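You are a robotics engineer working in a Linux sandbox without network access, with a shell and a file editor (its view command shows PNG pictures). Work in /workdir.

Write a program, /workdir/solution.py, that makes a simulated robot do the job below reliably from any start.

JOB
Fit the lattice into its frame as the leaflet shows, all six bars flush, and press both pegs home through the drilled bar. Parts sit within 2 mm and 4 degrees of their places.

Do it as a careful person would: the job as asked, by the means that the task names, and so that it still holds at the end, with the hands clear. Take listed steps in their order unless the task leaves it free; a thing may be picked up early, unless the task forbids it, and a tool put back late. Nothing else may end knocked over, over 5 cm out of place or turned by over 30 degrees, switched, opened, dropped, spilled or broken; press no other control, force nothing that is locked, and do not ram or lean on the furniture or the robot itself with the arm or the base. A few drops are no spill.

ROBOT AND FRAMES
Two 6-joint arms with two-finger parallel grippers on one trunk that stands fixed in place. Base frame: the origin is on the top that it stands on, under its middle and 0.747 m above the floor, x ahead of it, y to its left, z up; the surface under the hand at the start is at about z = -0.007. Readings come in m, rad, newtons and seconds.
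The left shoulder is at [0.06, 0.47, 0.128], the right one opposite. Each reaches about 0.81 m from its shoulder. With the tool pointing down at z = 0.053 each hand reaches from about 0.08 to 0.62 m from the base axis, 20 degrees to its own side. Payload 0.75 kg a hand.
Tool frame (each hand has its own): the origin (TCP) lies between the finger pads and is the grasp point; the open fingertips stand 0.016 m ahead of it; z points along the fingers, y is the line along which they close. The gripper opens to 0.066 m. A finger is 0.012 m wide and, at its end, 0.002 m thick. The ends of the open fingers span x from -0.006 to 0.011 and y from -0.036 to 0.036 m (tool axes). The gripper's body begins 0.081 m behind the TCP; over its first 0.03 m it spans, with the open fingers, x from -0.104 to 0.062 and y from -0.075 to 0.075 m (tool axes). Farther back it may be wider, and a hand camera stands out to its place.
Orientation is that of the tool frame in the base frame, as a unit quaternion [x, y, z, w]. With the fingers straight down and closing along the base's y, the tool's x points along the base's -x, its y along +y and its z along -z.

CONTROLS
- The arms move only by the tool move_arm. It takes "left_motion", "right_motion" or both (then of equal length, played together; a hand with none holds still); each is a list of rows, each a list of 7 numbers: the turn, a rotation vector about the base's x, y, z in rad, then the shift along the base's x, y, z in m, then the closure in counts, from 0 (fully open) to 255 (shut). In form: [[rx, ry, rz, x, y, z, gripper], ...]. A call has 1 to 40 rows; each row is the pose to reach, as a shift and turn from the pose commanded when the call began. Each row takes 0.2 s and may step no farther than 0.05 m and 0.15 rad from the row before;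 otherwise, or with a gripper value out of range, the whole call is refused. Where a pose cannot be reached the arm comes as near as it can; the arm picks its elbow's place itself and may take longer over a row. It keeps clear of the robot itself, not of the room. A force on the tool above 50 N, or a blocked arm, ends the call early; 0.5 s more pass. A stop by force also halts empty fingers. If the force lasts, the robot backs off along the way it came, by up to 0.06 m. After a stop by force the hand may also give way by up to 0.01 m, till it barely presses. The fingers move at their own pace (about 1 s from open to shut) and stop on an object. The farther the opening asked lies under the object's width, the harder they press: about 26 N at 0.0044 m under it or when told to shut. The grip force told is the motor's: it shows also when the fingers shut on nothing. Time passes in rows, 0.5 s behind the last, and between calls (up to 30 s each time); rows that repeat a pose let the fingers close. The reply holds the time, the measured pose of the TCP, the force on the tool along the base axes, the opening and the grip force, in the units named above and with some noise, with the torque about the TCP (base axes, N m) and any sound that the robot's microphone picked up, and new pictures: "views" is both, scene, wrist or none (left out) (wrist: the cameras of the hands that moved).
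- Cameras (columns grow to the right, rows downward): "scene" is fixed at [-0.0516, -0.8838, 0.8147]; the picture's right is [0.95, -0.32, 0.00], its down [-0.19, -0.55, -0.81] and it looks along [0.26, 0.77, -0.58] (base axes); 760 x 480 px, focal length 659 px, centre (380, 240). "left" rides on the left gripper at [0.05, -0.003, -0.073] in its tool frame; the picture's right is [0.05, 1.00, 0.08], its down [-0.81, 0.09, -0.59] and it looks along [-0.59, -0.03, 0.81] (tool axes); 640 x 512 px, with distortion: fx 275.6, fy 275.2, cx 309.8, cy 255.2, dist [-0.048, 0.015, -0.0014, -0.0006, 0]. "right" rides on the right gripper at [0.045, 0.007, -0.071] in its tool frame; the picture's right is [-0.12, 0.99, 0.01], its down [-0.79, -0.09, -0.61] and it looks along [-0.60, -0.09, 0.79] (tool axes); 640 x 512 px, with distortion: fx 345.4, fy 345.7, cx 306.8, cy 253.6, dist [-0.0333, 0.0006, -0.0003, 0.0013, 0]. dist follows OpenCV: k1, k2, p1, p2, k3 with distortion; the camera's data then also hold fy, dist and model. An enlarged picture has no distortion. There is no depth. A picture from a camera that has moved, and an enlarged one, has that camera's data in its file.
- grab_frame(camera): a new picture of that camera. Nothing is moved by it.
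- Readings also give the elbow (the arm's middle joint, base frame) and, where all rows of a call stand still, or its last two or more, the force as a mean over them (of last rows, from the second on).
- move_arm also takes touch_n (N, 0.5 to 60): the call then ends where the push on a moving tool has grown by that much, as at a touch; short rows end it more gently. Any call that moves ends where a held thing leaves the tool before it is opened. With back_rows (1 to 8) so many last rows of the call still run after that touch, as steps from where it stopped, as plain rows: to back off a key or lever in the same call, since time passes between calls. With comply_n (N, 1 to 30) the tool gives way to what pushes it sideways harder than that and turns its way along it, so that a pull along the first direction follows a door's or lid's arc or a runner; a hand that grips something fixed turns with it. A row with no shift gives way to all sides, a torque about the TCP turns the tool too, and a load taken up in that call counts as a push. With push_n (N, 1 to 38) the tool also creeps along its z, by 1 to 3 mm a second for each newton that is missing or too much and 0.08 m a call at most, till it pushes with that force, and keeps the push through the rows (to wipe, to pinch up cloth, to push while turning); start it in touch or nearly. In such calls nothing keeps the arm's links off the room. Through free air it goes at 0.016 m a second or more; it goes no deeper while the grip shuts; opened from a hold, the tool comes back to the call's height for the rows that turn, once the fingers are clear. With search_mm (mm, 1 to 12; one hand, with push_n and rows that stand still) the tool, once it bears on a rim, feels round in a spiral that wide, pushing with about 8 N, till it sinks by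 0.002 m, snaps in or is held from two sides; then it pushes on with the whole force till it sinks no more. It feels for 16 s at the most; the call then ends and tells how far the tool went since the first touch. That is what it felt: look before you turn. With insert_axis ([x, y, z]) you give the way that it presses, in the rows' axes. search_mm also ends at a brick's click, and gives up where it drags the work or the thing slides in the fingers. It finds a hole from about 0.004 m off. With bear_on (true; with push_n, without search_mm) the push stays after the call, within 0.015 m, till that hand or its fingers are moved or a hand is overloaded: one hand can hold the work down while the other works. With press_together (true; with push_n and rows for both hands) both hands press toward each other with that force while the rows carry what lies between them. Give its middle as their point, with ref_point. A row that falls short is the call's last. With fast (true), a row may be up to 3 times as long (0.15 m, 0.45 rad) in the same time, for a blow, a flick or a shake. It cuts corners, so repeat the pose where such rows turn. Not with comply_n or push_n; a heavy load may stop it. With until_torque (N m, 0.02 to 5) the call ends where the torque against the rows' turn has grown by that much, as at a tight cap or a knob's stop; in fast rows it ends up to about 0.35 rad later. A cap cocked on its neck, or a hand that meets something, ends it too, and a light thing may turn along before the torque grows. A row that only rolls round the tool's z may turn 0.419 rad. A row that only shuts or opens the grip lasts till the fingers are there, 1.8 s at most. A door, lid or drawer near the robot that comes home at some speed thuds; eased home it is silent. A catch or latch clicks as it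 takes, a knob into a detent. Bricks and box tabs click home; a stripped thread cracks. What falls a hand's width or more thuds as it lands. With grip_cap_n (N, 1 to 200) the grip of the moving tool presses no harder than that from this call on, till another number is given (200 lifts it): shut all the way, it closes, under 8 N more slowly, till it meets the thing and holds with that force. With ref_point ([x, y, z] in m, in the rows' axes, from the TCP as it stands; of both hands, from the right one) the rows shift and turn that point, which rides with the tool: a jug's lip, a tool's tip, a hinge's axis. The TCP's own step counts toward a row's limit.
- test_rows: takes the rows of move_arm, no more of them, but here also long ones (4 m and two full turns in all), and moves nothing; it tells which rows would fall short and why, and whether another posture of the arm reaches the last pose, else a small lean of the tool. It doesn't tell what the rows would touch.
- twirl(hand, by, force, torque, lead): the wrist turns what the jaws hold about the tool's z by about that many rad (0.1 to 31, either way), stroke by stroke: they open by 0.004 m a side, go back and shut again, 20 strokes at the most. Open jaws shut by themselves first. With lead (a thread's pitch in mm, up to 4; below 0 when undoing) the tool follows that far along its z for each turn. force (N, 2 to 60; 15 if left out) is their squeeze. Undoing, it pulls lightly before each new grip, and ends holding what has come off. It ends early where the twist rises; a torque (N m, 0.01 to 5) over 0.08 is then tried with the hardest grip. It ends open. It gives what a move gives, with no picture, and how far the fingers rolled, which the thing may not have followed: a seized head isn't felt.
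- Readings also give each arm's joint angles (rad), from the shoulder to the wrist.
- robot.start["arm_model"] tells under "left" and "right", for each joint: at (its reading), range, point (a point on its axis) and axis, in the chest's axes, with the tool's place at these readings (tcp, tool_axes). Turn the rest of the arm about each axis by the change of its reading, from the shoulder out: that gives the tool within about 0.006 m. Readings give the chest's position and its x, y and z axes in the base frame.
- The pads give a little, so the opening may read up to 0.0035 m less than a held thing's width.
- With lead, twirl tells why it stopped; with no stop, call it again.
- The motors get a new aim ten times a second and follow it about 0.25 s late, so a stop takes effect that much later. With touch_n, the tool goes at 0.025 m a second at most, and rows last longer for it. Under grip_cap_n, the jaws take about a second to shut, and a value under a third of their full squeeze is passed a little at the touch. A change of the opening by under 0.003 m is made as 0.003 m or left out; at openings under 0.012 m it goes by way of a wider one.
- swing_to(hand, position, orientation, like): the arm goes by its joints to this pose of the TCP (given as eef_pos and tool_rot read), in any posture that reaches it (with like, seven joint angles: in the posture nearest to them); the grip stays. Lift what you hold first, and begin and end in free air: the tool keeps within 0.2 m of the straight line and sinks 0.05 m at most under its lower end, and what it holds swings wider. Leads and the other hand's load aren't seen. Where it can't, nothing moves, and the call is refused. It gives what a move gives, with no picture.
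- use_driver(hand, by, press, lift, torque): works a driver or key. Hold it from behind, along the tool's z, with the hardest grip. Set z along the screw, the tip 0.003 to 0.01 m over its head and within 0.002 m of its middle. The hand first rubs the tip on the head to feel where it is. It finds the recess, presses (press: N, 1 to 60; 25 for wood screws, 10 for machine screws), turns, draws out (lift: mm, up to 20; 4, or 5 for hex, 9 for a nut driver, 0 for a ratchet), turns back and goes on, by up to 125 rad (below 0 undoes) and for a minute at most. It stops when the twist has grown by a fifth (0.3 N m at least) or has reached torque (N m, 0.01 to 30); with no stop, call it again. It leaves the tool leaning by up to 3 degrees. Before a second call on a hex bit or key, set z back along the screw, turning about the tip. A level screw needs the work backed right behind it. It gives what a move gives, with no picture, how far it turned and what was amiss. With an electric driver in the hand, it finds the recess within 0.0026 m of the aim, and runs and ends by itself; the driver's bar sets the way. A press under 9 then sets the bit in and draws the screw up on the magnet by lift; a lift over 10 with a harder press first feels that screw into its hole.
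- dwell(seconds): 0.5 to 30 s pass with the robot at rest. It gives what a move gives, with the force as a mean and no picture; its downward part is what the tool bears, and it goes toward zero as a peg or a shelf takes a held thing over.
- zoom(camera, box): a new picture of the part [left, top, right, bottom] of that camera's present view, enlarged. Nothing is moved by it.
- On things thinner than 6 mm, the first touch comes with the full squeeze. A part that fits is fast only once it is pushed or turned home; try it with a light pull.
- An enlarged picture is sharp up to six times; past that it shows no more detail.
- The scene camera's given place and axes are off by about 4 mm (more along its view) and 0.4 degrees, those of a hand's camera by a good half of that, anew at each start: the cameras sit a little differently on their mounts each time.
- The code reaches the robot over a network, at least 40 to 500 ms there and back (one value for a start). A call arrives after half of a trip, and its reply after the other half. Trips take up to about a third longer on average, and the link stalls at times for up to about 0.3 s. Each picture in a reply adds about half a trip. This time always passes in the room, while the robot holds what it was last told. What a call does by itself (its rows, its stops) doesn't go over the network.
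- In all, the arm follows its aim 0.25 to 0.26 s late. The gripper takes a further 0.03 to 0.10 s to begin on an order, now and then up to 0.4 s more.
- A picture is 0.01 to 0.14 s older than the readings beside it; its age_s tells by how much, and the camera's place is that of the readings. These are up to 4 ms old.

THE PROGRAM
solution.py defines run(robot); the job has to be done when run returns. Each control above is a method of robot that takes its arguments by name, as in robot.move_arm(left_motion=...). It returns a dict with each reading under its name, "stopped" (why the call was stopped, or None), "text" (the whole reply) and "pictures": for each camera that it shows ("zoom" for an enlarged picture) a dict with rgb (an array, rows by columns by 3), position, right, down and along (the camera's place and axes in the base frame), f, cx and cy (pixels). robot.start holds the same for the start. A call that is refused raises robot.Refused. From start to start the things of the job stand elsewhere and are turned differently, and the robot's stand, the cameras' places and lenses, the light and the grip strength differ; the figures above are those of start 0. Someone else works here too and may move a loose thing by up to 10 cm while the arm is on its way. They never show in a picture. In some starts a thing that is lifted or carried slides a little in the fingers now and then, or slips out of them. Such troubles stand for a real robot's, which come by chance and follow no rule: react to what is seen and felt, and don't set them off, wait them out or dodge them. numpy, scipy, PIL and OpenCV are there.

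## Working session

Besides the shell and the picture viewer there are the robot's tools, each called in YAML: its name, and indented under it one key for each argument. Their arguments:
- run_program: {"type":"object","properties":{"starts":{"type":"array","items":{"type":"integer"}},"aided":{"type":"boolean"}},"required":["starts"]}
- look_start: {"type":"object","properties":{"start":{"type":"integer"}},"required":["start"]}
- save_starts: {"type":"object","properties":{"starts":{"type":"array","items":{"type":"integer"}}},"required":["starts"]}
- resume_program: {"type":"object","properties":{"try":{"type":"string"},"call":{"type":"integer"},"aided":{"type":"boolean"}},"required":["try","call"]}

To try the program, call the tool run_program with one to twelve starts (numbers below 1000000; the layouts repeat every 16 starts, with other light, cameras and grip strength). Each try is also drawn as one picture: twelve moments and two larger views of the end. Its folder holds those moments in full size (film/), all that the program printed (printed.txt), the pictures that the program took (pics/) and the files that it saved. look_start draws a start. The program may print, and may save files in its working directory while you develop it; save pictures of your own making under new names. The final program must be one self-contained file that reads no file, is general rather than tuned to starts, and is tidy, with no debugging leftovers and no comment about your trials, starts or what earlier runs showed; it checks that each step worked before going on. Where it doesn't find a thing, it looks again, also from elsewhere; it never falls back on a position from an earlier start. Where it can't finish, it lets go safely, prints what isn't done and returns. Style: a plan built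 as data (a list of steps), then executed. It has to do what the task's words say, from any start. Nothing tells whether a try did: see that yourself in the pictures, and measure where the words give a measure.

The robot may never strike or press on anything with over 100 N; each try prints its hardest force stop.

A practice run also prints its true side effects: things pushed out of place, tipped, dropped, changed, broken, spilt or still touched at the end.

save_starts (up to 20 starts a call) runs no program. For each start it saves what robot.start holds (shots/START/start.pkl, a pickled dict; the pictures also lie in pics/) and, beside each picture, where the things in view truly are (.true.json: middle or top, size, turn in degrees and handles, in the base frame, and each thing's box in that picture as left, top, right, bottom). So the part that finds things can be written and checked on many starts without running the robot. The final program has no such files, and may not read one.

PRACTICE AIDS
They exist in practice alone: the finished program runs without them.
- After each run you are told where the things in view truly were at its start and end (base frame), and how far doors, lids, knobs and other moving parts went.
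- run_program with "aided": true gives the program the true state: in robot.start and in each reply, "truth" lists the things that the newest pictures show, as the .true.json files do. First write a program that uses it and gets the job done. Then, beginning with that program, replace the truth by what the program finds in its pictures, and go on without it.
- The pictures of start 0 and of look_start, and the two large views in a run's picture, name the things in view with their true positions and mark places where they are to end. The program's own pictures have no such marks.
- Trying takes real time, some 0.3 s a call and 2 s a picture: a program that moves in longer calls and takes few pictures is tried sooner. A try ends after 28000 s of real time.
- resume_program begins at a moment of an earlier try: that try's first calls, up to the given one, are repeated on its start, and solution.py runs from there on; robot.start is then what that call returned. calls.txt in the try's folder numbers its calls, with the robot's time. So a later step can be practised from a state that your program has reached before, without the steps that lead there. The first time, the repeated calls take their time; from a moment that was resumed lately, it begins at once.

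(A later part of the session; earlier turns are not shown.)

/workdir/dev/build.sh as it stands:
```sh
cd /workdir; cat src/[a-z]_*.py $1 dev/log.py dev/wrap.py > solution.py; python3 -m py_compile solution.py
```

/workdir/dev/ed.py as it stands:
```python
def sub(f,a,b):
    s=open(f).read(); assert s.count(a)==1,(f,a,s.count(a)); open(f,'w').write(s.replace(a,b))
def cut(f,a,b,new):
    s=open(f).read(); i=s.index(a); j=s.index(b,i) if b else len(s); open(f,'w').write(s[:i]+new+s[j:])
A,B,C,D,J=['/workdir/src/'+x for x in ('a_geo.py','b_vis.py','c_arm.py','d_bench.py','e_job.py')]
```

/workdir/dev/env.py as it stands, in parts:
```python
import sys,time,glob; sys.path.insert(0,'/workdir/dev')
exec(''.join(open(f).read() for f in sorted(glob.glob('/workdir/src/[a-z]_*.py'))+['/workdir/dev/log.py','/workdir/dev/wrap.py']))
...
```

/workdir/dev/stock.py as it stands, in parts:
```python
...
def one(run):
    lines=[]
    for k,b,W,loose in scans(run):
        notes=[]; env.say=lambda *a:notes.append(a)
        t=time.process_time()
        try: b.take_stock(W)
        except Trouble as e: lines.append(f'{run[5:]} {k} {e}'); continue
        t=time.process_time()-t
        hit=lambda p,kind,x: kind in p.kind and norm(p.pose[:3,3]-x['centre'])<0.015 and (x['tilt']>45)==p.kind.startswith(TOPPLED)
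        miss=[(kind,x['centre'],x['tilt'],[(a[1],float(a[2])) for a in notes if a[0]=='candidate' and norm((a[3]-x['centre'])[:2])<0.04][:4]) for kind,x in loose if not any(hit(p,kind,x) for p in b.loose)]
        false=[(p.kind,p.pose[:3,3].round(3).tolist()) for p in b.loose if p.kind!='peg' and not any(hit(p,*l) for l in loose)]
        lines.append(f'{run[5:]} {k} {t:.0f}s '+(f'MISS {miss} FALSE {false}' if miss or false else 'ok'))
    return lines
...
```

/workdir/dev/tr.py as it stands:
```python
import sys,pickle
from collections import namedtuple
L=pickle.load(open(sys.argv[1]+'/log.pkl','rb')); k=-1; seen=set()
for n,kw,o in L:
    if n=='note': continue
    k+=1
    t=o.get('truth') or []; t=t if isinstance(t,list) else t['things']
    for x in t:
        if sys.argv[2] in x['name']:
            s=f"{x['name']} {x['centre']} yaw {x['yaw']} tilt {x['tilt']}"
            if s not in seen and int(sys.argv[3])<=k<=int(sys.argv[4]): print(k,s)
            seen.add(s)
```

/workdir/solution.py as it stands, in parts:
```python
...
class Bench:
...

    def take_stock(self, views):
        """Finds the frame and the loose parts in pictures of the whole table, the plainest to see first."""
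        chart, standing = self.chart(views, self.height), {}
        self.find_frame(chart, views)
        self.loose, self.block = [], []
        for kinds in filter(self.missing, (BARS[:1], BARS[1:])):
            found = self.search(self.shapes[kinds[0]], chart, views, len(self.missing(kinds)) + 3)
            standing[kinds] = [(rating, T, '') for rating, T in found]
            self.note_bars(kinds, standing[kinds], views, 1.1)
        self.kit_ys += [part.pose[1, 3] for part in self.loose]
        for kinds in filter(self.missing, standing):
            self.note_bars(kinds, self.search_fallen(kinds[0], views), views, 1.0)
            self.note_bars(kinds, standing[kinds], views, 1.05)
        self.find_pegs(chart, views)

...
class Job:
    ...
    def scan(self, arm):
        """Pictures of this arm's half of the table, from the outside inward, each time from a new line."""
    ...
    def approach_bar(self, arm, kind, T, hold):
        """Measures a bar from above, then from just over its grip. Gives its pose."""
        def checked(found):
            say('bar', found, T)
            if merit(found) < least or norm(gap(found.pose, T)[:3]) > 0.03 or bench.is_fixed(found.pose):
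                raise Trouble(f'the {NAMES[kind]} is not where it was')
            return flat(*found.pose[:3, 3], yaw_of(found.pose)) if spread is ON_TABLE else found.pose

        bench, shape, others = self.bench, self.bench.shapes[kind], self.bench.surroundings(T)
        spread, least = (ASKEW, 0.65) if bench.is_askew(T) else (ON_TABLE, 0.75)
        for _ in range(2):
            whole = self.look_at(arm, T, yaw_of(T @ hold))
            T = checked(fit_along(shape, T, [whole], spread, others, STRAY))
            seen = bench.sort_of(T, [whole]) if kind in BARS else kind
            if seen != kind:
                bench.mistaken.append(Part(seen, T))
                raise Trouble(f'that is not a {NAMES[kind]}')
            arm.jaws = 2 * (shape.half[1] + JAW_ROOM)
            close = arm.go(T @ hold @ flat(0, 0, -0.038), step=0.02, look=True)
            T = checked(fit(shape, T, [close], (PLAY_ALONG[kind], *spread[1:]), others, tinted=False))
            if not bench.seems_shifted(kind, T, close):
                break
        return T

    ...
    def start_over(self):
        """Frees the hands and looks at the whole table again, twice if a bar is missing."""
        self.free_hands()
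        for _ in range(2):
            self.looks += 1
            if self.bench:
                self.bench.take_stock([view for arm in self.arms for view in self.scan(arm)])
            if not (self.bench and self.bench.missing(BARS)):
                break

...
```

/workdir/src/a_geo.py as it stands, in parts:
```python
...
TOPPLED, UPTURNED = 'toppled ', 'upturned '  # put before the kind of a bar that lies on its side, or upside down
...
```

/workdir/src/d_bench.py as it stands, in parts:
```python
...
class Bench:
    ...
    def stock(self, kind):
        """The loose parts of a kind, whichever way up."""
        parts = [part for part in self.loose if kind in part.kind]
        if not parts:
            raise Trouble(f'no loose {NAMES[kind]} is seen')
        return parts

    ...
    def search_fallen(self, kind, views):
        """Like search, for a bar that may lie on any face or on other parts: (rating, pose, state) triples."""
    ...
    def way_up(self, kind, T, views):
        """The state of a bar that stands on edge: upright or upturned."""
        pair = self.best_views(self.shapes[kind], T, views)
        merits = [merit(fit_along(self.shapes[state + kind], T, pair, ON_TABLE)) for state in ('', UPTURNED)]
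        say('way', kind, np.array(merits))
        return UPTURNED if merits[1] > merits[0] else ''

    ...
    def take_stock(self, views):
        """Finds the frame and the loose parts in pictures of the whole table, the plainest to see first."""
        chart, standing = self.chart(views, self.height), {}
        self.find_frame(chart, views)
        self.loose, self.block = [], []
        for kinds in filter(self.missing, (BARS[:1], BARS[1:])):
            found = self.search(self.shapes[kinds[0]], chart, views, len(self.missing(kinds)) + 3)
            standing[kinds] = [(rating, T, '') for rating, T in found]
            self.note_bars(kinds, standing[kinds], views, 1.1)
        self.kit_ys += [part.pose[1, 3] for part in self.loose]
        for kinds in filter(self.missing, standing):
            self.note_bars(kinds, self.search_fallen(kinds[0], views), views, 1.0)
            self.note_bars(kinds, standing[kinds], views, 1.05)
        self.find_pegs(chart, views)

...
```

```bash
cd /workdir && python3 - <<'EOF'
import sys; sys.path.insert(0,'/workdir/dev')
from ed import *
sub('/workdir/dev/stock.py',"and (x['tilt']>45)==p.kind.startswith(TOPPLED)","and (45<x['tilt']<135)==p.kind.startswith(TOPPLED) and (x['tilt']>135)==p.kind.startswith(UPTURNED)")
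EOF
python3 - <<'EOF'
import re,glob
import numpy as np
d=[]
for f in glob.glob('/workdir/runs/04[2-6]_*/trace.txt'):
    for l in open(f):
        m=re.match(r'\d+ way (\w+) \[([\d.]+),([\d.]+)\]',l)
        if m: d.append((float(m[2])-float(m[3]),m[1],f.split('/')[-2]))
d.sort(key=lambda x:abs(x[0])); print(len(d),[(round(a,2),b,c) for a,b,c in d[:12]])
EOF
timeout 570 python3 dev/stock.py '045*' | cut -c1-300
```

```text
392 [(0.0, 'pale', '046_start138'), (0.09, 'pale', '045_start139'), (0.14, 'pale', '046_start147'), (0.15, 'pale', '046_start151'), (0.16, 'drilled', '043_start40961'), (0.16, 'drilled', '044_start40961'), (0.17, 'pale', '046_start140'), (0.17, 'pale', '045_start133'), (0.18, 'drilled', '046_start142'), (0.18, 'pale', '045_start133'), (0.18, 'pale', '045_start132'), (0.18, 'pale', '045_start137')]
```

```bash
cd /workdir && grep -B1 "way pale" runs/045_start139/trace.txt | head -12; echo; awk '/TEST DROP/{f=1} f' runs/046_start138/trace.txt | grep -v "candidate b\|holes\|way [bd]" | cut -c1-130 | head -50; python3 dev/tr.py runs/046_start138 pale 27 100; nproc
```

```text
20 candidate pale 1.17 [0.28,-0.21,0.01] 0.15 [-0.7,-0.53] 0.0
20 way pale [0.89,0.6]
20 candidate pale 1.15 [0.39,-0.24,0.01] 0.05 [-0.1,-0.68] 0.0
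20 way pale [0.83,0.74]
20 candidate pale 1.12 [0.26,0.19,0.01] 0.23 [0.03,0.45] -0.0
20 way pale [0.94,0.62]

29 TROUBLE TEST DROP pale 2/34 roll 0.68
41 refound 0.95/1025 [-0.,0.1,-0.9,0.3,-0.1,0.1]
41 candidate pale 1.22 [0.32,-0.31,0.01] 0.03 [-1.1,-1.19] 0.0
41 way pale [0.85,0.62]
41 candidate pale 1.09 [0.36,0.27,0.01] 0.18 [0.5,-0.05] 0.0
41 candidate pale 1.19 [0.36,0.27,0.01] 0.18 [-0.73,0.04] 0.02
41 way pale [0.86,0.66]
41 candidate upturned pale 1.03 [0.42,0.01,0.04] -1.43 [48.4,26.5] 0.32
41 way pale [0.46,0.46]
41 plan leaning 1.41
43 bar 0.81/176 [9.3,-0.5,-7.,-38.6,15.5,-3.6]
44 bar 0.81/132 [0.,4.1,-8.9,46.5,-102.5,3.3]
44 shifted 0.01
46 grasp [2.7,0.6,1.8,-1.1,-0.5,0.9]
47 grasp [1.,0.9,-1.6,0.,3.7,0.5]
48 width 0.0
48 TROUBLE the hand has no proper grip on the upturned pale bar
62 refound 0.95/1707 [0.,0.4,0.8,0.9,-0.3,-0.4]
62 candidate pale 1.2 [0.32,-0.31,0.01] 0.04 [-1.,-1.09] -0.0
62 way pale [0.9,0.56]
62 candidate pale 1.07 [0.36,0.27,0.01] 0.18 [-0.31,-0.66] 0.0
62 candidate pale 1.17 [0.36,0.27,0.01] 0.18 [-1.75,-0.93] 0.01
62 way pale [0.85,0.57]
62 candidate toppled pale 1.07 [0.31,0.32,0.02] 2.73 [20.1,-1.5] 0.52
62 plan leaning 0.07
64 bar 0.70/196 [0.1,1.4,-0.1,61.9,-0.9,-1.]
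65 bar 0.93/215 [0.8,-0.,0.5,112.3,-2.8,3.6]
65 shifted -0.07
67 grasp [0.3,-0.3,-0.1,5.5,-4.8,0.3]
68 width 27.5
77 TROUBLE the pale bar had to be laid flat first
92 refound 0.97/1547 [0.4,-0.3,0.4,1.6,-2.2,0.4]
92 candidate pale 1.22 [0.36,0.27,0.01] 0.18 [0.54,-0.6] 0.0
92 way pale [0.98,0.75]
92 candidate pale 1.2 [0.32,-0.31,0.01] 0.03 [-1.7,-2.2] 0.0
92 way pale [0.92,0.59]
92 candidate toppled pale 1.35 [0.37,0.43,0.] 2.99 [-4.7,-5.5] -0.02
92 plan toppled  left 1.24 16.0 0
94 bar 1.00/249 [1.5,0.6,0.5,-0.4,-2.9,-0.2]
95 bar 0.98/219 [0.3,0.3,-0.4,-0.,1.2,0.4]
95 shifted -0.07
95 room [96.,71.6]
97 grasp [-0.14,0.64,0.05,1.46,1.14,-1.47]
98 width 23.7
99 TROUBLE the left arm stopped: stopped in row 4 (left hand): the held thing left the tool; the commanded pose is now the measure
114 refound 0.95/958 [-0.4,-0.1,-1.6,0.3,-0.6,0.6]
114 candidate pale 1.23 [0.36,0.27,0.01] 0.18 [1.33,0.5] 0.0
114 way pale [0.97,0.67]
114 candidate pale 1.21 [0.32,-0.31,0.01] 0.04 [-0.11,-0.07] 0.0
114 way pale [0.96,0.63]
27 pale lattice bar [0.371, 0.428, 0.035] yaw 172.0 tilt 0
28 pale lattice bar [0.294, 0.334, 0.097] yaw 173.0 tilt 38
29 pale lattice bar [0.314, 0.322, 0.017] yaw 159.0 tilt 53
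68 pale lattice bar [0.314, 0.323, 0.017] yaw 158.0 tilt 54
69 pale lattice bar [0.311, 0.32, 0.071] yaw 158.0 tilt 53
70 pale lattice bar [0.371, 0.427, 0.073] yaw 171.0 tilt 53
71 pale lattice bar [0.372, 0.428, 0.042] yaw 171.0 tilt 53
72 pale lattice bar [0.372, 0.428, 0.028] yaw 171.0 tilt 53
73 pale lattice bar [0.372, 0.428, 0.021] yaw 171.0 tilt 53
74 pale lattice bar [0.372, 0.428, 0.008] yaw 171.0 tilt 53
75 pale lattice bar [0.371, 0.427, 0.008] yaw 171.0 tilt 53
76 pale lattice bar [0.37, 0.426, 0.003] yaw 171.0 tilt 90
99 pale lattice bar [0.37, 0.427, 0.003] yaw 171.0 tilt 90
2
```

```bash
cd /workdir && python3 - <<'EOF'
import re,glob,pickle
import numpy as np
d=[]
for f in glob.glob('/workdir/runs/04[2-6]_*/trace.txt'):
    for l in open(f):
        m=re.match(r'\d+ way (\w+) \[([\d.]+),([\d.]+)\]',l)
        if m and float(m[2])<=float(m[3]): d.append((m[1],m[2],m[3]))
print(d)
for f in sorted(glob.glob('/workdir/runs/0[34]*_*/trace.txt')):
    for l in open(f):
        m=re.match(r'(\d+) candidate ((?:\w+ )?(?:pale|brown)) ([\d.]+) \[(.*?)\] (\S+) \[(.*?)\] ?(\S*)',l)
        if m and float(m[3])>1.0 and max(map(float,m[6].split(',')))>7: print(f.split('/')[-2],l.strip())
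EOF
```

```text
[('pale', '0.59', '0.97'), ('brown', '0.54', '0.85'), ('brown', '0.54', '0.89'), ('pale', '0.46', '0.46'), ('drilled', '0.59', '0.88'), ('drilled', '0.58', '0.9'), ('drilled', '0.54', '0.91'), ('drilled', '0.54', '0.88'), ('drilled', '0.59', '0.92'), ('drilled', '0.54', '0.92'), ('pale', '0.58', '0.91'), ('pale', '0.57', '0.96')]
030_start54 91 candidate brown 1.03 [0.26,-0.38,0.01] -1.58 [8.4,8.8]
030_start54 91 candidate brown 1.03 [0.26,-0.38,0.01] -1.58 [8.4,8.8]
030_start54 163 candidate brown 1.04 [0.26,-0.38,0.02] -1.58 [9.2,9.5]
030_start54 163 candidate brown 1.04 [0.26,-0.38,0.02] -1.58 [9.2,9.5]
030_start54 177 candidate brown 1.04 [0.26,-0.4,0.02] -1.58 [16.6,16.7]
030_start54 177 candidate brown 1.04 [0.26,-0.4,0.02] -1.58 [16.6,16.7]
032_start1 142 candidate brown 1.29 [0.27,-0.1,0.02] 1.07 [23.,24.]
032_start4 113 candidate toppled brown 1.19 [0.23,0.13,0.02] 2.33 [17.5,17.4]
032_start7 118 candidate pale 1.03 [0.32,-0.05,0.03] 0.12 [28.1,15.]
032_start9 111 candidate brown 1.26 [0.26,-0.03,0.03] 1.25 [21.7,22.]
033_start0 115 candidate toppled brown 1.28 [0.24,0.21,0.01] -0.47 [-3.9,18.2]
033_start11 44 candidate pale 1.2 [0.22,0.11,0.03] 0.25 [24.1,11.8]
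033_start12 134 candidate brown 1.35 [0.2,-0.03,0.03] 1.51 [22.7,22.8]
033_start13 96 candidate toppled brown 1.33 [0.31,-0.01,0.02] 2.35 [18.9,18.6]
033_start14 94 candidate brown 1.33 [0.2,0.09,0.03] 0.06 [22.3,21.5]
033_start15 81 candidate toppled pale 1.12 [0.22,0.08,0.02] -3.02 [9.1,19.1]
033_start15 99 candidate toppled pale 1.03 [0.22,0.08,0.01] -3.02 [5.3,17.7]
033_start15 99 candidate toppled pale 1.01 [0.22,0.08,0.01] -3.02 [5.4,17.7]
033_start15 148 candidate toppled pale 1.28 [0.22,0.09,0.01] -3.05 [11.4,8.9]
033_start15 148 candidate toppled pale 1.23 [0.22,0.05,0.02] -3.05 [19.9,20.1]
033_start15 189 candidate pale 1.23 [0.23,0.05,0.02] 0.2 [12.9,27.9]
033_start2 139 candidate brown 1.13 [0.26,-0.61,0.02] 1.48 [7.3,7.2]
033_start2 139 candidate brown 1.13 [0.26,-0.61,0.02] 1.48 [7.3,7.2]
033_start3 61 candidate pale 1.22 [0.3,-0.1,0.02] 0.24 [34.5,-2.4]
033_start5 122 candidate brown 1.04 [0.33,0.07,0.03] -0.2 [25.4,22.2]
033_start5 135 candidate brown 1.03 [0.33,0.07,0.03] -0.18 [20.4,31.7]
033_start5 148 candidate brown 1.14 [0.33,0.07,0.03] -0.19 [19.9,21.3]
033_start6 129 candidate brown 1.32 [0.24,0.07,0.03] 0.05 [19.8,20.2]
034_start17 80 candidate pale 1.31 [0.23,-0.19,0.02] 0.08 [24.7,26.2]
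034_start17 92 candidate pale 1.29 [0.23,-0.19,0.02] 0.08 [25.4,25.1]
035_start25 44 candidate pale 1.33 [0.26,0.2,0.03] 0.21 [22.8,23.7]
035_start25 56 candidate pale 1.31 [0.26,0.2,0.03] 0.21 [23.6,23.2]
035_start25 78 candidate pale 1.3 [0.26,0.2,0.03] 0.22 [22.3,21.7]
035_start25 90 candidate pale 1.31 [0.26,0.2,0.03] 0.22 [22.3,22.9]
035_start76 61 candidate toppled pale 1.07 [0.15,0.14,0.02] 2.91 [26.2,-2.9]
035_start76 79 candidate toppled pale 1.2 [0.15,0.14,0.02] 2.91 [26.4,-1.9]
045_start134 177 candidate brown 1.01 [0.27,-0.38,0.01] -1.58 [8.7,9.] -0.0
045_start138 41 candidate toppled pale 1.27 [0.3,0.32,0.01] 2.93 [19.4,-3.8] 0.04
045_start138 58 candidate toppled pale 1.25 [0.3,0.31,0.01] 2.91 [19.3,-4.8] 0.23
045_start138 75 candidate toppled pale 1.25 [0.3,0.32,0.02] 2.93 [20.2,-3.8] 0.05
045_start138 92 candidate toppled pale 1.28 [0.3,0.32,0.01] 2.93 [19.3,-4.] 0.04
045_start138 109 candidate toppled pale 1.26 [0.3,0.31,0.01] 2.91 [19.1,-4.9] 0.22
045_start138 126 candidate toppled pale 1.26 [0.3,0.32,0.01] 2.93 [19.3,-4.8] 0.05
046_start134 141 candidate brown 1.04 [0.27,-0.38,0.01] -1.58 [7.9,8.1] -0.0
046_start138 41 candidate upturned pale 1.03 [0.42,0.01,0.04] -1.43 [48.4,26.5] 0.32
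046_start138 62 candidate toppled pale 1.07 [0.31,0.32,0.02] 2.73 [20.1,-1.5] 0.52
046_start142 93 candidate toppled pale 1.36 [0.21,-0.24,0.02] -1.9 [38.1,-2.8] -0.11
```

```bash
cd /workdir && python3 - <<'EOF'
import sys; sys.path.insert(0,'/workdir/dev')
from ed import *
sub(D,"return UPTURNED if merits[1] > merits[0] else ''","return UPTURNED if merits[1] > merits[0] + 0.1 else ''")
sub(D,"self.search_fallen(kinds[0], views), views, 1.0)","self.search_fallen(kinds[0], views), views, 1.05)")
EOF
nohup python3 dev/stock.py '045*' '046_start138' '033_start5' '033_start15' '032_start7' '035_start76' > dev/stock.out 2>&1 &
sh dev/build.sh; echo built
```

```text
built
```

```bash
cd /workdir && while pgrep -f dev/stock.py >/dev/null; do sleep 10; done; cut -c1-330 dev/stock.out
```

```text
Still running in the background as job /tmp/bash_jobs.1000/63ebb0ee4256 (pid 13998).
```

```bash
cd /workdir; ps aux | grep -v grep | grep "stock.py" | cut -c1-160; cut -c1-330 dev/stock.out
```

```text
52 of 65
033_start15 44 30s MISS [('pale', [0.214, 0.079, 0.017], 47, [('toppled pale', 1.04), ('toppled pale', 1.01), ('toppled pale', 0.95)])] FALSE []
033_start5 93 28s MISS [('brown', [0.33, 0.071, 0.032], 0, [('brown', 1.02), ('toppled brown', 0.93)])] FALSE []
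033_start5 122 28s MISS [('brown', [0.329, 0.073, 0.032], 0, [('brown', 1.05)])] FALSE []
033_start5 135 27s MISS [('brown', [0.329, 0.073, 0.032], 0, [('brown', 1.02)])] FALSE []
045_start130 87 7s MISS [('brown', [0.028, 0.317, 0.008], 0, [('brown', 1.16)])] FALSE [('brown', [0.016, 0.317, -0.003])]
045_start134 138 70s MISS [] FALSE [('upturned drilled', [0.217, 0.042, 0.005])]
045_start134 151 65s MISS [] FALSE [('pale', [0.229, 0.168, 0.007]), ('brown', [0.224, 0.218, 0.007]), ('brown', [0.233, 0.112, 0.006]), ('upturned drilled', [0.217, 0.043, 0.005])]
045_start134 164 69s MISS [] FALSE [('upturned drilled', [0.217, 0.043, 0.006])]
045_start134 177 68s MISS [] FALSE [('upturned drilled', [0.217, 0.043, 0.007])]
045_start134 190 66s MISS [] FALSE [('upturned brown', [0.217, 0.043, 0.005]), ('drilled', [0.233, 0.112, 0.006])]
045_start134 203 68s MISS [] FALSE [('brown', [0.226, 0.217, 0.008]), ('upturned drilled', [0.217, 0.043, 0.006])]
045_start135 133 52s MISS [] FALSE [('brown', [0.324, -0.115, 0.006]), ('drilled', [0.35, -0.173, 0.006]), ('upturned brown', [0.287, 0.164, 0.01])]
046_start138 41 37s MISS [('pale', [0.314, 0.322, 0.017], 53, [('toppled pale', 0.94), ('toppled pale', 0.92)])] FALSE []
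```

```bash
cd /workdir && python3 - <<'EOF'
import sys; sys.path.insert(0,'/workdir/dev')
from ed import *
sub(D,'''    def take_stock(self, views):
        """Finds the frame and the loose parts in pictures of the whole table, the plainest to see first."""''','''    def take_stock(self, views, strict=True):
        """Finds the frame and the loose parts in pictures of the whole table, the plainest to see first."""''')
sub(D,"self.search_fallen(kinds[0], views), views, 1.05)","self.search_fallen(kinds[0], views), views, 1.05 if strict else 1.0)")
sub(J,'''        for _ in range(2):
            self.looks += 1''','''        for strict in (True, False):
            self.looks += 1''')
sub(J,"for view in self.scan(arm)])","for view in self.scan(arm)], strict)")
EOF
python3 dev/final.py; cp solution.py dev/final_047.py; cp -r src dev/src_047; grep -n "say(\|open(\|pickle" solution.py | head; wc -l solution.py
```

```text
1603 lines; long: []
1603 solution.py
```

run_program:
  starts: [160,161,162,163,164,165,166,167,168,169,170,171]

```text
start 160: the program ran to its end; ended at 566 s after 212 calls; force stops 0; side effects: none; picture: runs/047_start160/film.png
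truly, at the start (base frame, m): lattice frame middle [0.301, 0.055, 0.004], turned -91.0 degrees; pale lattice bar middle [0.205, 0.239, 0.004], turned 23.0 degrees; pale lattice bar middle [0.256, -0.146, 0.004], turned 176.0 degrees; pale lattice bar middle [0.269, -0.096, 0.004], turned -1.0 degrees; brown lattice bar middle [0.307, 0.315, 0.004], turned 4.0 degrees; drilled lattice bar middle [0.189, -0.224, 0.004], turned 2.0 degrees; brown lattice bar middle [0.282, 0.52, 0.004], turned -24.0 degrees; lattice leaflet middle [0.542, 0.03, 0.124], turned -87.0 degrees; peg block middle [0.213, 0.372, 0.002], turned -14.0 degrees; brass spacer middle [0.317, -0.294, 0.005], turned -135.0 degrees; brass spacer middle [0.195, -0.323, 0.005], turned -114.0 degrees; red wedge middle [0.283, 0.737, 0.022], turned -111.0 degrees
truly, at the end (base frame, m): lattice frame middle [0.299, 0.049, 0.004], turned -93.0 degrees; pale lattice bar middle [0.302, 0.101, 0.004], turned -3.0 degrees; pale lattice bar middle [0.297, -0.003, 0.004], turned 177.0 degrees; pale lattice bar middle [0.299, 0.049, 0.004], turned -3.0 degrees; brown lattice bar middle [0.351, 0.047, 0.004], turned -93.0 degrees; drilled lattice bar middle [0.299, 0.049, 0.004], turned 87.0 degrees; brown lattice bar middle [0.248, 0.051, 0.004], turned -93.0 degrees; dark peg middle [0.304, 0.154, 0.011], turned 116.0 degrees; peg block middle [0.21, 0.372, 0.002], turned -13.0 degrees; brass spacer middle [0.195, -0.323, 0.005], turned -114.0 degrees; brass spacer middle [0.317, -0.294, 0.005], turned -135.0 degrees; guide bar middle [0.412, -0.486, 0.0], turned -104.0 degrees; short rail blank middle [0.186, -0.601, 0.003], turned -124.0 degrees; drill jig leaflet middle [0.575, -0.533, 0.124], turned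 -90.0 degrees; red wedge middle [0.283, 0.737, 0.022], turned -111.0 degrees; bush block middle [0.293, -0.76, 0.003], turned 0.0 degrees
Trying to fit the first brown bar: the left arm stopped: stopped in row 1 (left hand): the held thing left the tool; the commanded pose is now the measured one
All steps are done.

start 161: the program ran to its end; ended at 530 s after 200 calls; force stops 0; side effects: none; picture: runs/047_start161/film.png
truly, at the start (base frame, m): lattice frame middle [0.248, 0.004, 0.002], turned -95.0 degrees; pale lattice bar middle [0.29, 0.164, 0.002], turned 1.0 degrees; pale lattice bar middle [0.284, 0.236, 0.002], turned 10.0 degrees; pale lattice bar middle [0.214, -0.246, 0.002], turned -171.0 degrees; brown lattice bar middle [0.234, -0.19, 0.002], turned 7.0 degrees; drilled lattice bar middle [0.441, 0.405, 0.002], turned -171.0 degrees; brown lattice bar middle [0.288, -0.322, 0.002], turned -11.0 degrees; dark peg middle [0.384, 0.331, 0.018], turned 115.0 degrees; dark peg middle [0.425, 0.34, 0.018], turned -25.0 degrees; peg block middle [0.404, 0.336, 0.0], turned 13.0 degrees; lattice leaflet middle [0.571, -0.005, 0.128], turned -91.0 degrees; brass spacer middle [0.239, -0.386, 0.002], turned -35.0 degrees; brass spacer middle [0.356, -0.392, 0.002], turned -143.0 degrees
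truly, at the end (base frame, m): lattice frame middle [0.251, 0.006, 0.002], turned -95.0 degrees; pale lattice bar middle [0.251, 0.006, 0.002], turned -5.0 degrees; pale lattice bar middle [0.256, 0.062, 0.002], turned -5.0 degrees; pale lattice bar middle [0.247, -0.049, 0.002], turned 175.0 degrees; brown lattice bar middle [0.196, 0.011, 0.002], turned 85.0 degrees; drilled lattice bar middle [0.251, 0.006, 0.002], turned 85.0 degrees; brown lattice bar middle [0.307, 0.001, 0.002], turned 85.0 degrees; dark peg middle [0.261, 0.119, 0.01], turned -26.0 degrees; brass spacer middle [0.239, -0.386, 0.002], turned -35.0 degrees; brass spacer middle [0.356, -0.392, 0.002], turned -143.0 degrees; peg block middle [0.405, 0.336, 0.0], turned 13.0 degrees; short rail blank middle [0.206, -0.618, 0.002], turned -117.0 degrees; red wedge middle [0.305, 0.661, 0.019], turned -135.0 degrees; guide bar middle [0.409, -0.618, -0.002], turned -99.0 degrees; dowel block middle [0.091, 0.675, 0.001], turned 25.0 degrees; drill jig leaflet middle [0.599, -0.585, 0.128], turned -89.0 degrees
Trying to fit the first pale bar: the pale bar is not where it was
All steps are done.

start 162: the program ran to its end; ended at 593 s after 210 calls; force stops 0; side effects: none; picture: runs/047_start162/film.png
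truly, at the start (base frame, m): lattice frame middle [0.251, 0.013, 0.008], turned -72.0 degrees; pale lattice bar middle [0.22, 0.18, 0.008], turned 18.0 degrees; pale lattice bar middle [0.412, -0.248, 0.008], turned -175.0 degrees; pale lattice bar middle [0.31, -0.179, 0.008], turned 9.0 degrees; brown lattice bar middle [0.203, 0.233, 0.008], turned 22.0 degrees; drilled lattice bar middle [0.301, -0.131, 0.008], turned 14.0 degrees; brown lattice bar middle [0.064, 0.272, 0.008], turned -176.0 degrees; dark peg middle [0.206, 0.359, 0.024], turned -152.0 degrees; dark peg middle [0.246, 0.363, 0.024], turned -109.0 degrees; guide bar middle [0.476, -0.517, 0.004], turned -78.0 degrees; brass spacer middle [0.389, -0.32, 0.007], turned -124.0 degrees; peg block middle [0.226, 0.361, 0.006], turned 6.0 degrees; short rail blank middle [0.263, -0.595, 0.008], turned -95.0 degrees; brass spacer middle [0.297, -0.304, 0.007], turned -90.0 degrees; drill jig leaflet middle [0.677, -0.487, 0.136], turned -76.0 degrees; bush block middle [0.455, -0.773, 0.006], turned 14.0 degrees
truly, at the end (base frame, m): lattice frame middle [0.252, 0.011, 0.008], turned -73.0 degrees; pale lattice bar middle [0.236, 0.063, 0.008], turned 17.0 degrees; pale lattice bar middle [0.268, -0.041, 0.008], turned -163.0 degrees; pale lattice bar middle [0.252, 0.011, 0.008], turned 17.0 degrees; brown lattice bar middle [0.304, 0.027, 0.008], turned -73.0 degrees; drilled lattice bar middle [0.252, 0.011, 0.008], turned 107.0 degrees; brown lattice bar middle [0.2, -0.005, 0.008], turned 107.0 degrees; dark peg middle [0.219, 0.117, 0.015], turned -143.0 degrees; peg block middle [0.226, 0.361, 0.006], turned 5.0 degrees; brass spacer middle [0.297, -0.304, 0.007], turned -90.0 degrees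; short rail blank middle [0.263, -0.595, 0.008], turned -95.0 degrees; brass spacer middle [0.389, -0.32, 0.007], turned -124.0 degrees; red wedge middle [0.116, 0.617, 0.023], turned -73.0 degrees; guide bar middle [0.476, -0.517, 0.004], turned -78.0 degrees; trial dowel middle [-0.002, 0.619, 0.022], turned -63.0 degrees; dowel block middle [-0.039, 0.619, 0.006], turned 27.0 degrees
Trying to fit the second brown bar: that is not a brown bar
All steps are done.

start 163: the program ran to its end; ended at 518 s after 190 calls; force stops 0; side effects: none; picture: runs/047_start163/film.png
truly, at the start (base frame, m): lattice frame middle [0.317, -0.006, 0.007], turned -77.0 degrees; pale lattice bar middle [0.28, -0.187, 0.007], turned -166.0 degrees; pale lattice bar middle [0.418, -0.249, 0.007], turned 13.0 degrees; pale lattice bar middle [0.298, 0.222, 0.007], turned -164.0 degrees; brown lattice bar middle [0.291, 0.157, 0.007], turned -162.0 degrees; drilled lattice bar middle [0.154, 0.241, 0.007], turned -174.0 degrees; brown lattice bar middle [0.46, -0.197, 0.007], turned 10.0 degrees; dark peg middle [0.298, 0.322, 0.023], turned 45.0 degrees; dark peg middle [0.337, 0.338, 0.023], turned 135.0 degrees; lattice leaflet middle [0.585, 0.108, 0.133], turned -79.0 degrees; peg block middle [0.317, 0.33, 0.005], turned 22.0 degrees; brass spacer middle [0.379, -0.327, 0.006], turned -83.0 degrees
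truly, at the end (base frame, m): lattice frame middle [0.315, -0.001, 0.007], turned -76.0 degrees; pale lattice bar middle [0.315, -0.001, 0.007], turned -166.0 degrees; pale lattice bar middle [0.329, -0.056, 0.007], turned 14.0 degrees; pale lattice bar middle [0.301, 0.054, 0.007], turned -166.0 degrees; brown lattice bar middle [0.37, 0.013, 0.007], turned 104.0 degrees; drilled lattice bar middle [0.315, -0.001, 0.007], turned 104.0 degrees; brown lattice bar middle [0.26, -0.015, 0.007], turned 104.0 degrees; dark peg middle [0.342, -0.112, 0.015], turned -18.0 degrees; dark peg middle [0.287, 0.111, 0.015], turned 106.0 degrees; peg block middle [0.317, 0.331, 0.005], turned 22.0 degrees; brass spacer middle [0.379, -0.327, 0.006], turned -83.0 degrees; short rail blank middle [0.283, -0.619, 0.007], turned -88.0 degrees; red wedge middle [0.219, 0.654, 0.022], turned -87.0 degrees; brass spacer middle [0.445, -0.322, 0.006], turned -108.0 degrees; guide bar middle [0.582, -0.586, 0.003], turned -73.0 degrees
All steps are done.

start 164: the program ran to its end; ended at 589 s after 222 calls; force stops 0; side effects: none; picture: runs/047_start164/film.png
truly, at the start (base frame, m): lattice frame middle [0.21, 0.007, 0.003], turned 98.0 degrees; pale lattice bar middle [0.281, -0.143, 0.003], turned -172.0 degrees; pale lattice bar middle [0.339, -0.278, 0.003], turned -155.0 degrees; pale lattice bar middle [0.195, 0.191, 0.003], turned 7.0 degrees; brown lattice bar middle [0.342, 0.328, 0.003], turned -170.0 degrees; drilled lattice bar middle [0.234, 0.231, 0.003], turned -170.0 degrees; brown lattice bar middle [0.311, -0.204, 0.003], turned 16.0 degrees; dark peg middle [0.1, 0.305, 0.018], turned -60.0 degrees; dark peg middle [0.139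, 0.307, 0.018], turned -72.0 degrees; lattice leaflet middle [0.495, 0.089, 0.122], turned -80.0 degrees; brass spacer middle [0.373, -0.333, 0.003], turned -86.0 degrees; peg block middle [0.12, 0.306, 0.002], turned 2.0 degrees; brass spacer middle [0.26, -0.388, 0.003], turned -108.0 degrees
truly, at the end (base frame, m): lattice frame middle [0.214, 0.006, 0.003], turned 98.0 degrees; pale lattice bar middle [0.214, 0.006, 0.003], turned -172.0 degrees; pale lattice bar middle [0.221, -0.046, 0.003], turned -172.0 degrees; pale lattice bar middle [0.206, 0.058, 0.003], turned 8.0 degrees; brown lattice bar middle [0.266, 0.014, 0.003], turned 98.0 degrees; drilled lattice bar middle [0.214, 0.006, 0.003], turned 98.0 degrees; brown lattice bar middle [0.161, -0.001, 0.003], turned 98.0 degrees; dark peg middle [0.199, 0.112, 0.011], turned -52.0 degrees; dark peg middle [0.229, -0.1, 0.011], turned -87.0 degrees; brass spacer middle [0.26, -0.388, 0.003], turned -108.0 degrees; short rail blank middle [0.218, -0.564, 0.004], turned -105.0 degrees; brass spacer middle [0.373, -0.333, 0.003], turned -86.0 degrees; peg block middle [0.123, 0.308, 0.002], turned 2.0 degrees; guide bar middle [0.508, -0.529, 0.0], turned -84.0 degrees; drill jig leaflet middle [0.637, -0.512, 0.122], turned -80.0 degrees; bush block middle [0.394, -0.781, 0.002], turned 10.0 degrees
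Trying to fit the first pale bar: the left arm stopped: stopped in row 4 (left hand): the held thing left the tool; the commanded pose is now the measured one
Trying to fit the first brown bar: the brown bar is not where it was
All steps are done.

start 165: the program ran to its end; ended at 589 s after 220 calls; force stops 0; side effects: none; picture: runs/047_start165/film.png
truly, at the start (base frame, m): lattice frame middle [0.325, -0.03, 0.009], turned -16.0 degrees; pale lattice bar middle [0.319, -0.359, 0.009], turned 177.0 degrees; pale lattice bar middle [0.33, 0.357, 0.009], turned -164.0 degrees; pale lattice bar middle [0.331, 0.179, 0.009], turned -6.0 degrees; brown lattice bar middle [0.338, -0.237, 0.009], turned -13.0 degrees; drilled lattice bar middle [0.273, -0.286, 0.009], turned 1.0 degrees; brown lattice bar middle [0.359, 0.137, 0.009], turned -5.0 degrees; dark peg middle [0.277, 0.271, 0.025], turned 60.0 degrees; dark peg middle [0.316, 0.277, 0.025], turned -94.0 degrees; peg block middle [0.297, 0.274, 0.008], turned 10.0 degrees; lattice leaflet middle [0.607, -0.022, 0.121], turned -97.0 degrees; red wedge middle [0.289, 0.597, 0.027], turned -76.0 degrees; brass spacer middle [0.36, -0.438, 0.008], turned -51.0 degrees
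truly, at the end (base frame, m): lattice frame middle [0.324, -0.034, 0.009], turned -15.0 degrees; pale lattice bar middle [0.375, -0.047, 0.009], turned -105.0 degrees; pale lattice bar middle [0.272, -0.02, 0.009], turned 75.0 degrees; pale lattice bar middle [0.323, -0.034, 0.009], turned -105.0 degrees; brown lattice bar middle [0.31, -0.086, 0.009], turned -15.0 degrees; drilled lattice bar middle [0.323, -0.034, 0.009], turned -15.0 degrees; brown lattice bar middle [0.337, 0.018, 0.009], turned -15.0 degrees; dark peg middle [0.219, -0.005, 0.016], turned 31.0 degrees; dark peg middle [0.428, -0.061, 0.017], turned -142.0 degrees; brass spacer middle [0.194, -0.404, 0.008], turned -113.0 degrees; brass spacer middle [0.36, -0.438, 0.008], turned -51.0 degrees; red wedge middle [0.289, 0.597, 0.027], turned -76.0 degrees; peg block middle [0.297, 0.277, 0.008], turned 10.0 degrees; dowel block middle [0.161, 0.625, 0.008], turned 21.0 degrees; guide bar middle [0.376, -0.667, 0.006], turned -96.0 degrees; drill jig leaflet middle [0.554, -0.681, 0.121], turned -95.0 degrees
Trying to fit the first pale bar: the pale bar is not where it was
All steps are done.

start 166: the program ran to its end; ended at 856 s after 339 calls; force stops 0; side effects: none; picture: runs/047_start166/film.png
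truly, at the start (base frame, m): lattice frame middle [0.234, 0.168, 0.003], turned -176.0 degrees; pale lattice bar middle [0.319, 0.313, 0.003], turned 4.0 degrees; pale lattice bar middle [0.257, 0.59, 0.003], turned 20.0 degrees; pale lattice bar middle [0.277, -0.05, 0.003], turned 176.0 degrees; brown lattice bar middle [0.321, -0.124, 0.003], turned 8.0 degrees; drilled lattice bar middle [0.287, -0.183, 0.003], turned -180.0 degrees; brown lattice bar middle [0.349, 0.379, 0.003], turned 4.0 degrees; dark peg middle [0.298, 0.467, 0.018], turned 22.0 degrees; dark peg middle [0.335, 0.47, 0.018], turned 69.0 degrees; guide bar middle [0.48, -0.445, 0.001], turned -88.0 degrees; peg block middle [0.317, 0.469, 0.002], turned 4.0 degrees; short rail blank middle [0.264, -0.393, 0.003], turned -90.0 degrees; bush block middle [0.408, -0.663, 0.003], turned 7.0 degrees; brass spacer middle [0.345, -0.267, 0.004], turned -131.0 degrees; drill jig leaflet middle [0.659, -0.402, 0.128], turned -82.0 degrees; brass spacer middle [0.41, -0.245, 0.004], turned -46.0 degrees
truly, at the end (base frame, m): lattice frame middle [0.225, 0.17, 0.003], turned -174.0 degrees; pale lattice bar middle [0.225, 0.17, 0.003], turned -84.0 degrees; pale lattice bar middle [0.275, 0.175, 0.003], turned -84.0 degrees; pale lattice bar middle [0.175, 0.165, 0.003], turned 96.0 degrees; brown lattice bar middle [0.23, 0.12, 0.003], turned 6.0 degrees; drilled lattice bar middle [0.225, 0.17, 0.003], turned -174.0 degrees; brown lattice bar middle [0.22, 0.22, 0.003], turned 6.0 degrees; dark peg middle [0.373, 0.169, -0.004], turned 63.0 degrees; short rail blank middle [0.264, -0.393, 0.003], turned -90.0 degrees; peg block middle [0.313, 0.47, 0.002], turned 6.0 degrees; brass spacer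 middle [0.345, -0.267, 0.004], turned -131.0 degrees; guide bar middle [0.48, -0.445, 0.001], turned -88.0 degrees; brass spacer middle [0.41, -0.245, 0.004], turned -46.0 degrees; bush block middle [0.408, -0.663, 0.003], turned 7.0 degrees; red wedge middle [0.18, 0.744, 0.018], turned -75.0 degrees; drill jig leaflet middle [0.659, -0.402, 0.128], turned -82.0 degrees
Trying to fit the drilled bar: the drilled bar is not where it was
Trying to press the first peg home: the peg is no longer in its hole
Trying to set the second peg: no loose peg is seen
Trying to set the second peg: no loose peg is seen
Trying to set the second peg: no loose peg is seen
Trying to set the second peg: no loose peg is seen
Trying to set the second peg: no loose peg is seen
Trying to set the second peg: no loose peg is seen
Trying to set the second peg: no loose peg is seen
Not done: set the second peg; press the second peg home; check that all bars are flush

start 167: the program ran to its end; ended at 632 s after 193 calls; force stops 0; side effects: none; picture: runs/047_start167/film.png
truly, at the start (base frame, m): lattice frame middle [0.317, 0.042, 0.007], turned -82.0 degrees; pale lattice bar middle [0.356, 0.414, 0.007], turned 22.0 degrees; pale lattice bar middle [0.301, 0.257, 0.007], turned 6.0 degrees; pale lattice bar middle [0.295, -0.219, 0.007], turned -176.0 degrees; brown lattice bar middle [0.32, -0.118, 0.007], turned 5.0 degrees; drilled lattice bar middle [0.346, -0.176, 0.007], turned -3.0 degrees; brown lattice bar middle [0.297, 0.219, 0.007], turned -177.0 degrees; dark peg middle [0.145, 0.344, 0.024], turned -48.0 degrees; dark peg middle [0.187, 0.341, 0.024], turned 171.0 degrees; guide bar middle [0.507, -0.47, 0.003], turned -86.0 degrees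; brass spacer middle [0.375, -0.306, 0.006], turned -113.0 degrees; drill jig leaflet middle [0.668, -0.511, 0.132], turned -83.0 degrees; peg block middle [0.166, 0.343, 0.006], turned -4.0 degrees; bush block middle [0.412, -0.768, 0.005], turned 7.0 degrees; trial dowel middle [0.135, 0.656, 0.025], turned -82.0 degrees; red wedge middle [0.256, 0.722, 0.021], turned -78.0 degrees
truly, at the end (base frame, m): lattice frame middle [0.315, 0.039, 0.007], turned -82.0 degrees; pale lattice bar middle [0.308, 0.095, 0.007], turned 8.0 degrees; pale lattice bar middle [0.316, 0.038, 0.007], turned 8.0 degrees; pale lattice bar middle [0.323, -0.018, 0.007], turned -172.0 degrees; brown lattice bar middle [0.259, 0.031, 0.007], turned 98.0 degrees; drilled lattice bar middle [0.315, 0.039, 0.007], turned 98.0 degrees; brown lattice bar middle [0.372, 0.046, 0.007], turned 98.0 degrees; dark peg middle [0.3, 0.153, 0.015], turned -43.0 degrees; dark peg middle [0.33, -0.075, 0.015], turned 158.0 degrees; brass spacer middle [0.285, -0.376, 0.006], turned -67.0 degrees; peg block middle [0.166, 0.344, 0.006], turned -5.0 degrees; short rail blank middle [0.262, -0.575, 0.006], turned -51.0 degrees; brass spacer middle [0.375, -0.306, 0.006], turned -113.0 degrees; trial dowel middle [0.135, 0.656, 0.025], turned -82.0 degrees; trial dowel middle [0.097, 0.651, 0.025], turned -82.0 degrees; guide bar middle [0.507, -0.47, 0.003], turned -86.0 degrees
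Trying to fit the second brown bar: the brown bar is not where it was
All steps are done.

start 168: the program ran to its end; ended at 685 s after 260 calls; force stops 0; side effects: none; picture: runs/047_start168/film.png
truly, at the start (base frame, m): lattice frame middle [0.299, -0.107, 0.009], turned -107.0 degrees; pale lattice bar middle [0.331, 0.063, 0.009], turned -3.0 degrees; pale lattice bar middle [0.255, 0.251, 0.009], turned 149.0 degrees; pale lattice bar middle [0.354, -0.444, 0.009], turned 163.0 degrees; brown lattice bar middle [0.302, -0.303, 0.009], turned 167.0 degrees; drilled lattice bar middle [0.407, 0.112, 0.009], turned 175.0 degrees; brown lattice bar middle [0.249, -0.333, 0.009], turned -9.0 degrees; dark peg middle [0.454, 0.227, 0.025], turned 89.0 degrees; dark peg middle [0.494, 0.219, 0.025], turned 176.0 degrees; lattice leaflet middle [0.584, -0.208, 0.128], turned -97.0 degrees; peg block middle [0.474, 0.223, 0.008], turned -12.0 degrees; brass spacer middle [0.277, -0.512, 0.009], turned -142.0 degrees; brass spacer middle [0.223, -0.5, 0.009], turned -84.0 degrees
truly, at the end (base frame, m): lattice frame middle [0.297, -0.1, 0.009], turned -106.0 degrees; pale lattice bar middle [0.297, -0.1, 0.009], turned -16.0 degrees; pale lattice bar middle [0.312, -0.047, 0.009], turned 164.0 degrees; pale lattice bar middle [0.281, -0.153, 0.009], turned 164.0 degrees; brown lattice bar middle [0.244, -0.085, 0.009], turned -106.0 degrees; drilled lattice bar middle [0.297, -0.1, 0.009], turned 74.0 degrees; brown lattice bar middle [0.35, -0.116, 0.009], turned 74.0 degrees; dark peg middle [0.265, -0.208, 0.017], turned 2.0 degrees; dark peg middle [0.33, -0.034, 0.014], turned 175.0 degrees; red wedge middle [0.309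, 0.532, 0.026], turned -43.0 degrees; brass spacer middle [0.277, -0.512, 0.009], turned -142.0 degrees; brass spacer middle [0.223, -0.5, 0.009], turned -84.0 degrees; dowel block middle [0.258, 0.6, 0.008], turned 16.0 degrees; short rail blank middle [0.155, -0.643, 0.009], turned -108.0 degrees; guide bar middle [0.364, -0.725, 0.006], turned -89.0 degrees; peg block middle [0.474, 0.223, 0.008], turned -13.0 degrees
Trying to set the first peg: the left arm stopped: stopped in row 19 (left hand): the held thing left the tool; the commanded pose is now the measured one
Trying to set the second peg: no loose peg is seen
Trying to set the second peg: no loose peg is seen
Trying to set the second peg: no loose peg is seen
Trying to set the second peg: no loose peg is seen
Trying to set the second peg: no loose peg is seen
Trying to set the second peg: no loose peg is seen
Trying to set the second peg: no loose peg is seen
Not done: set the second peg; press the second peg home; check that all bars are flush

start 169: the program ran to its end; ended at 564 s after 195 calls; force stops 0; side effects: none; picture: runs/047_start169/film.png
truly, at the start (base frame, m): lattice frame middle [0.301, 0.058, 0.005], turned -76.0 degrees; pale lattice bar middle [0.281, 0.204, 0.005], turned 10.0 degrees; pale lattice bar middle [0.372, -0.266, 0.005], turned -166.0 degrees; pale lattice bar middle [0.246, 0.307, 0.005], turned 7.0 degrees; brown lattice bar middle [0.257, -0.132, 0.005], turned 22.0 degrees; drilled lattice bar middle [0.325, 0.27, 0.005], turned -163.0 degrees; brown lattice bar middle [0.319, -0.189, 0.005], turned -162.0 degrees; dark peg middle [0.336, 0.433, 0.02], turned 35.0 degrees; dark peg middle [0.371, 0.45, 0.02], turned 148.0 degrees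; lattice leaflet middle [0.554, 0.067, 0.124], turned -74.0 degrees; brass spacer middle [0.434, -0.349, 0.005], turned -39.0 degrees; brass spacer middle [0.3, -0.386, 0.005], turned -48.0 degrees; peg block middle [0.353, 0.442, 0.003], turned 26.0 degrees
truly, at the end (base frame, m): lattice frame middle [0.301, 0.056, 0.005], turned -77.0 degrees; pale lattice bar middle [0.301, 0.056, 0.005], turned 13.0 degrees; pale lattice bar middle [0.313, 0.005, 0.005], turned -167.0 degrees; pale lattice bar middle [0.289, 0.107, 0.005], turned 13.0 degrees; brown lattice bar middle [0.353, 0.068, 0.005], turned 103.0 degrees; drilled lattice bar middle [0.301, 0.056, 0.005], turned 103.0 degrees; brown lattice bar middle [0.25, 0.044, 0.005], turned -77.0 degrees; dark peg middle [0.326, -0.047, 0.012], turned -18.0 degrees; dark peg middle [0.276, 0.16, 0.012], turned 80.0 degrees; brass spacer middle [0.3, -0.386, 0.005], turned -48.0 degrees; peg block middle [0.352, 0.442, 0.003], turned 26.0 degrees; short rail blank middle [0.29, -0.546, 0.005], turned -73.0 degrees; brass spacer middle [0.434, -0.349, 0.005], turned -39.0 degrees; red wedge middle [0.119, 0.683, 0.02], turned -83.0 degrees; guide bar middle [0.532, -0.495, 0.001], turned -89.0 degrees; bush block middle [0.468, -0.75, 0.004], turned 12.0 degrees
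Trying to check that all bars are flush: a pale bar does not look flush
All steps are done.

start 170: the program ran to its end; ended at 502 s after 187 calls; force stops 0; side effects: none; picture: runs/047_start170/film.png
truly, at the start (base frame, m): lattice frame middle [0.318, -0.022, 0.007], turned -82.0 degrees; pale lattice bar middle [0.372, 0.428, 0.007], turned 171.0 degrees; pale lattice bar middle [0.36, 0.265, 0.007], turned -170.0 degrees; pale lattice bar middle [0.321, -0.312, 0.007], turned -178.0 degrees; brown lattice bar middle [0.372, 0.197, 0.007], turned 28.0 degrees; drilled lattice bar middle [0.385, -0.202, 0.007], turned 171.0 degrees; brown lattice bar middle [0.294, -0.26, 0.007], turned 3.0 degrees; dark peg middle [0.4, 0.327, 0.024], turned 161.0 degrees; dark peg middle [0.443, 0.328, 0.024], turned 141.0 degrees; peg block middle [0.422, 0.327, 0.006], turned 1.0 degrees; lattice leaflet middle [0.616, 0.002, 0.121], turned -87.0 degrees; brass spacer middle [0.372, -0.367, 0.006], turned -94.0 degrees; brass spacer middle [0.437, -0.367, 0.006], turned -76.0 degrees; red wedge middle [0.232, 0.625, 0.024], turned -140.0 degrees
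truly, at the end (base frame, m): lattice frame middle [0.319, -0.022, 0.007], turned -82.0 degrees; pale lattice bar middle [0.311, 0.036, 0.007], turned -172.0 degrees; pale lattice bar middle [0.319, -0.022, 0.007], turned -172.0 degrees; pale lattice bar middle [0.327, -0.079, 0.007], turned -172.0 degrees; brown lattice bar middle [0.377, -0.014, 0.007], turned 98.0 degrees; drilled lattice bar middle [0.319, -0.022, 0.007], turned -82.0 degrees; brown lattice bar middle [0.262, -0.03, 0.007], turned 98.0 degrees; dark peg middle [0.335, -0.138, 0.015], turned 70.0 degrees; dark peg middle [0.302, 0.094, 0.015], turned 140.0 degrees; short rail blank middle [0.233, -0.561, 0.007], turned -95.0 degrees; brass spacer middle [0.372, -0.367, 0.006], turned -94.0 degrees; red wedge middle [0.232, 0.625, 0.024], turned -140.0 degrees; peg block middle [0.421, 0.328, 0.006], turned 0.0 degrees; brass spacer middle [0.437, -0.367, 0.006], turned -76.0 degrees; guide bar middle [0.491, -0.562, 0.003], turned -74.0 degrees
All steps are done.

start 171: the program ran to its end; ended at 494 s after 197 calls; force stops 0; side effects: none; picture: runs/047_start171/film.png
truly, at the start (base frame, m): lattice frame middle [0.255, 0.029, 0.007], turned -74.0 degrees; pale lattice bar middle [0.26, 0.197, 0.007], turned 13.0 degrees; pale lattice bar middle [0.388, -0.239, 0.007], turned -177.0 degrees; pale lattice bar middle [0.278, -0.211, 0.007], turned -172.0 degrees; brown lattice bar middle [0.205, -0.149, 0.007], turned 12.0 degrees; drilled lattice bar middle [0.194, 0.253, 0.007], turned -169.0 degrees; brown lattice bar middle [0.288, 0.35, 0.007], turned -163.0 degrees; dark peg middle [0.073, 0.309, 0.022], turned 164.0 degrees; dark peg middle [0.113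, 0.3, 0.022], turned -143.0 degrees; lattice leaflet middle [0.558, 0.076, 0.135], turned -85.0 degrees; brass spacer middle [0.403, -0.292, 0.006], turned -114.0 degrees; peg block middle [0.093, 0.304, 0.005], turned -13.0 degrees; brass spacer middle [0.237, -0.354, 0.006], turned -29.0 degrees
truly, at the end (base frame, m): lattice frame middle [0.251, 0.029, 0.007], turned -74.0 degrees; pale lattice bar middle [0.236, 0.082, 0.007], turned 16.0 degrees; pale lattice bar middle [0.266, -0.024, 0.007], turned -164.0 degrees; pale lattice bar middle [0.251, 0.029, 0.007], turned -164.0 degrees; brown lattice bar middle [0.198, 0.014, 0.007], turned 106.0 degrees; drilled lattice bar middle [0.251, 0.029, 0.007], turned 106.0 degrees; brown lattice bar middle [0.304, 0.044, 0.007], turned 106.0 degrees; dark peg middle [0.22, 0.136, 0.014], turned -170.0 degrees; dark peg middle [0.281, -0.079, 0.014], turned -140.0 degrees; short rail blank middle [0.25, -0.514, 0.007], turned -67.0 degrees; brass spacer middle [0.237, -0.354, 0.006], turned -29.0 degrees; brass spacer middle [0.403, -0.292, 0.006], turned -114.0 degrees; peg block middle [0.093, 0.305, 0.005], turned -13.0 degrees; guide bar middle [0.483, -0.508, 0.003], turned -97.0 degrees; red wedge middle [0.175, 0.705, 0.022], turned -29.0 degrees; drill jig leaflet middle [0.644, -0.513, 0.135], turned -82.0 degrees
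All steps are done.
```

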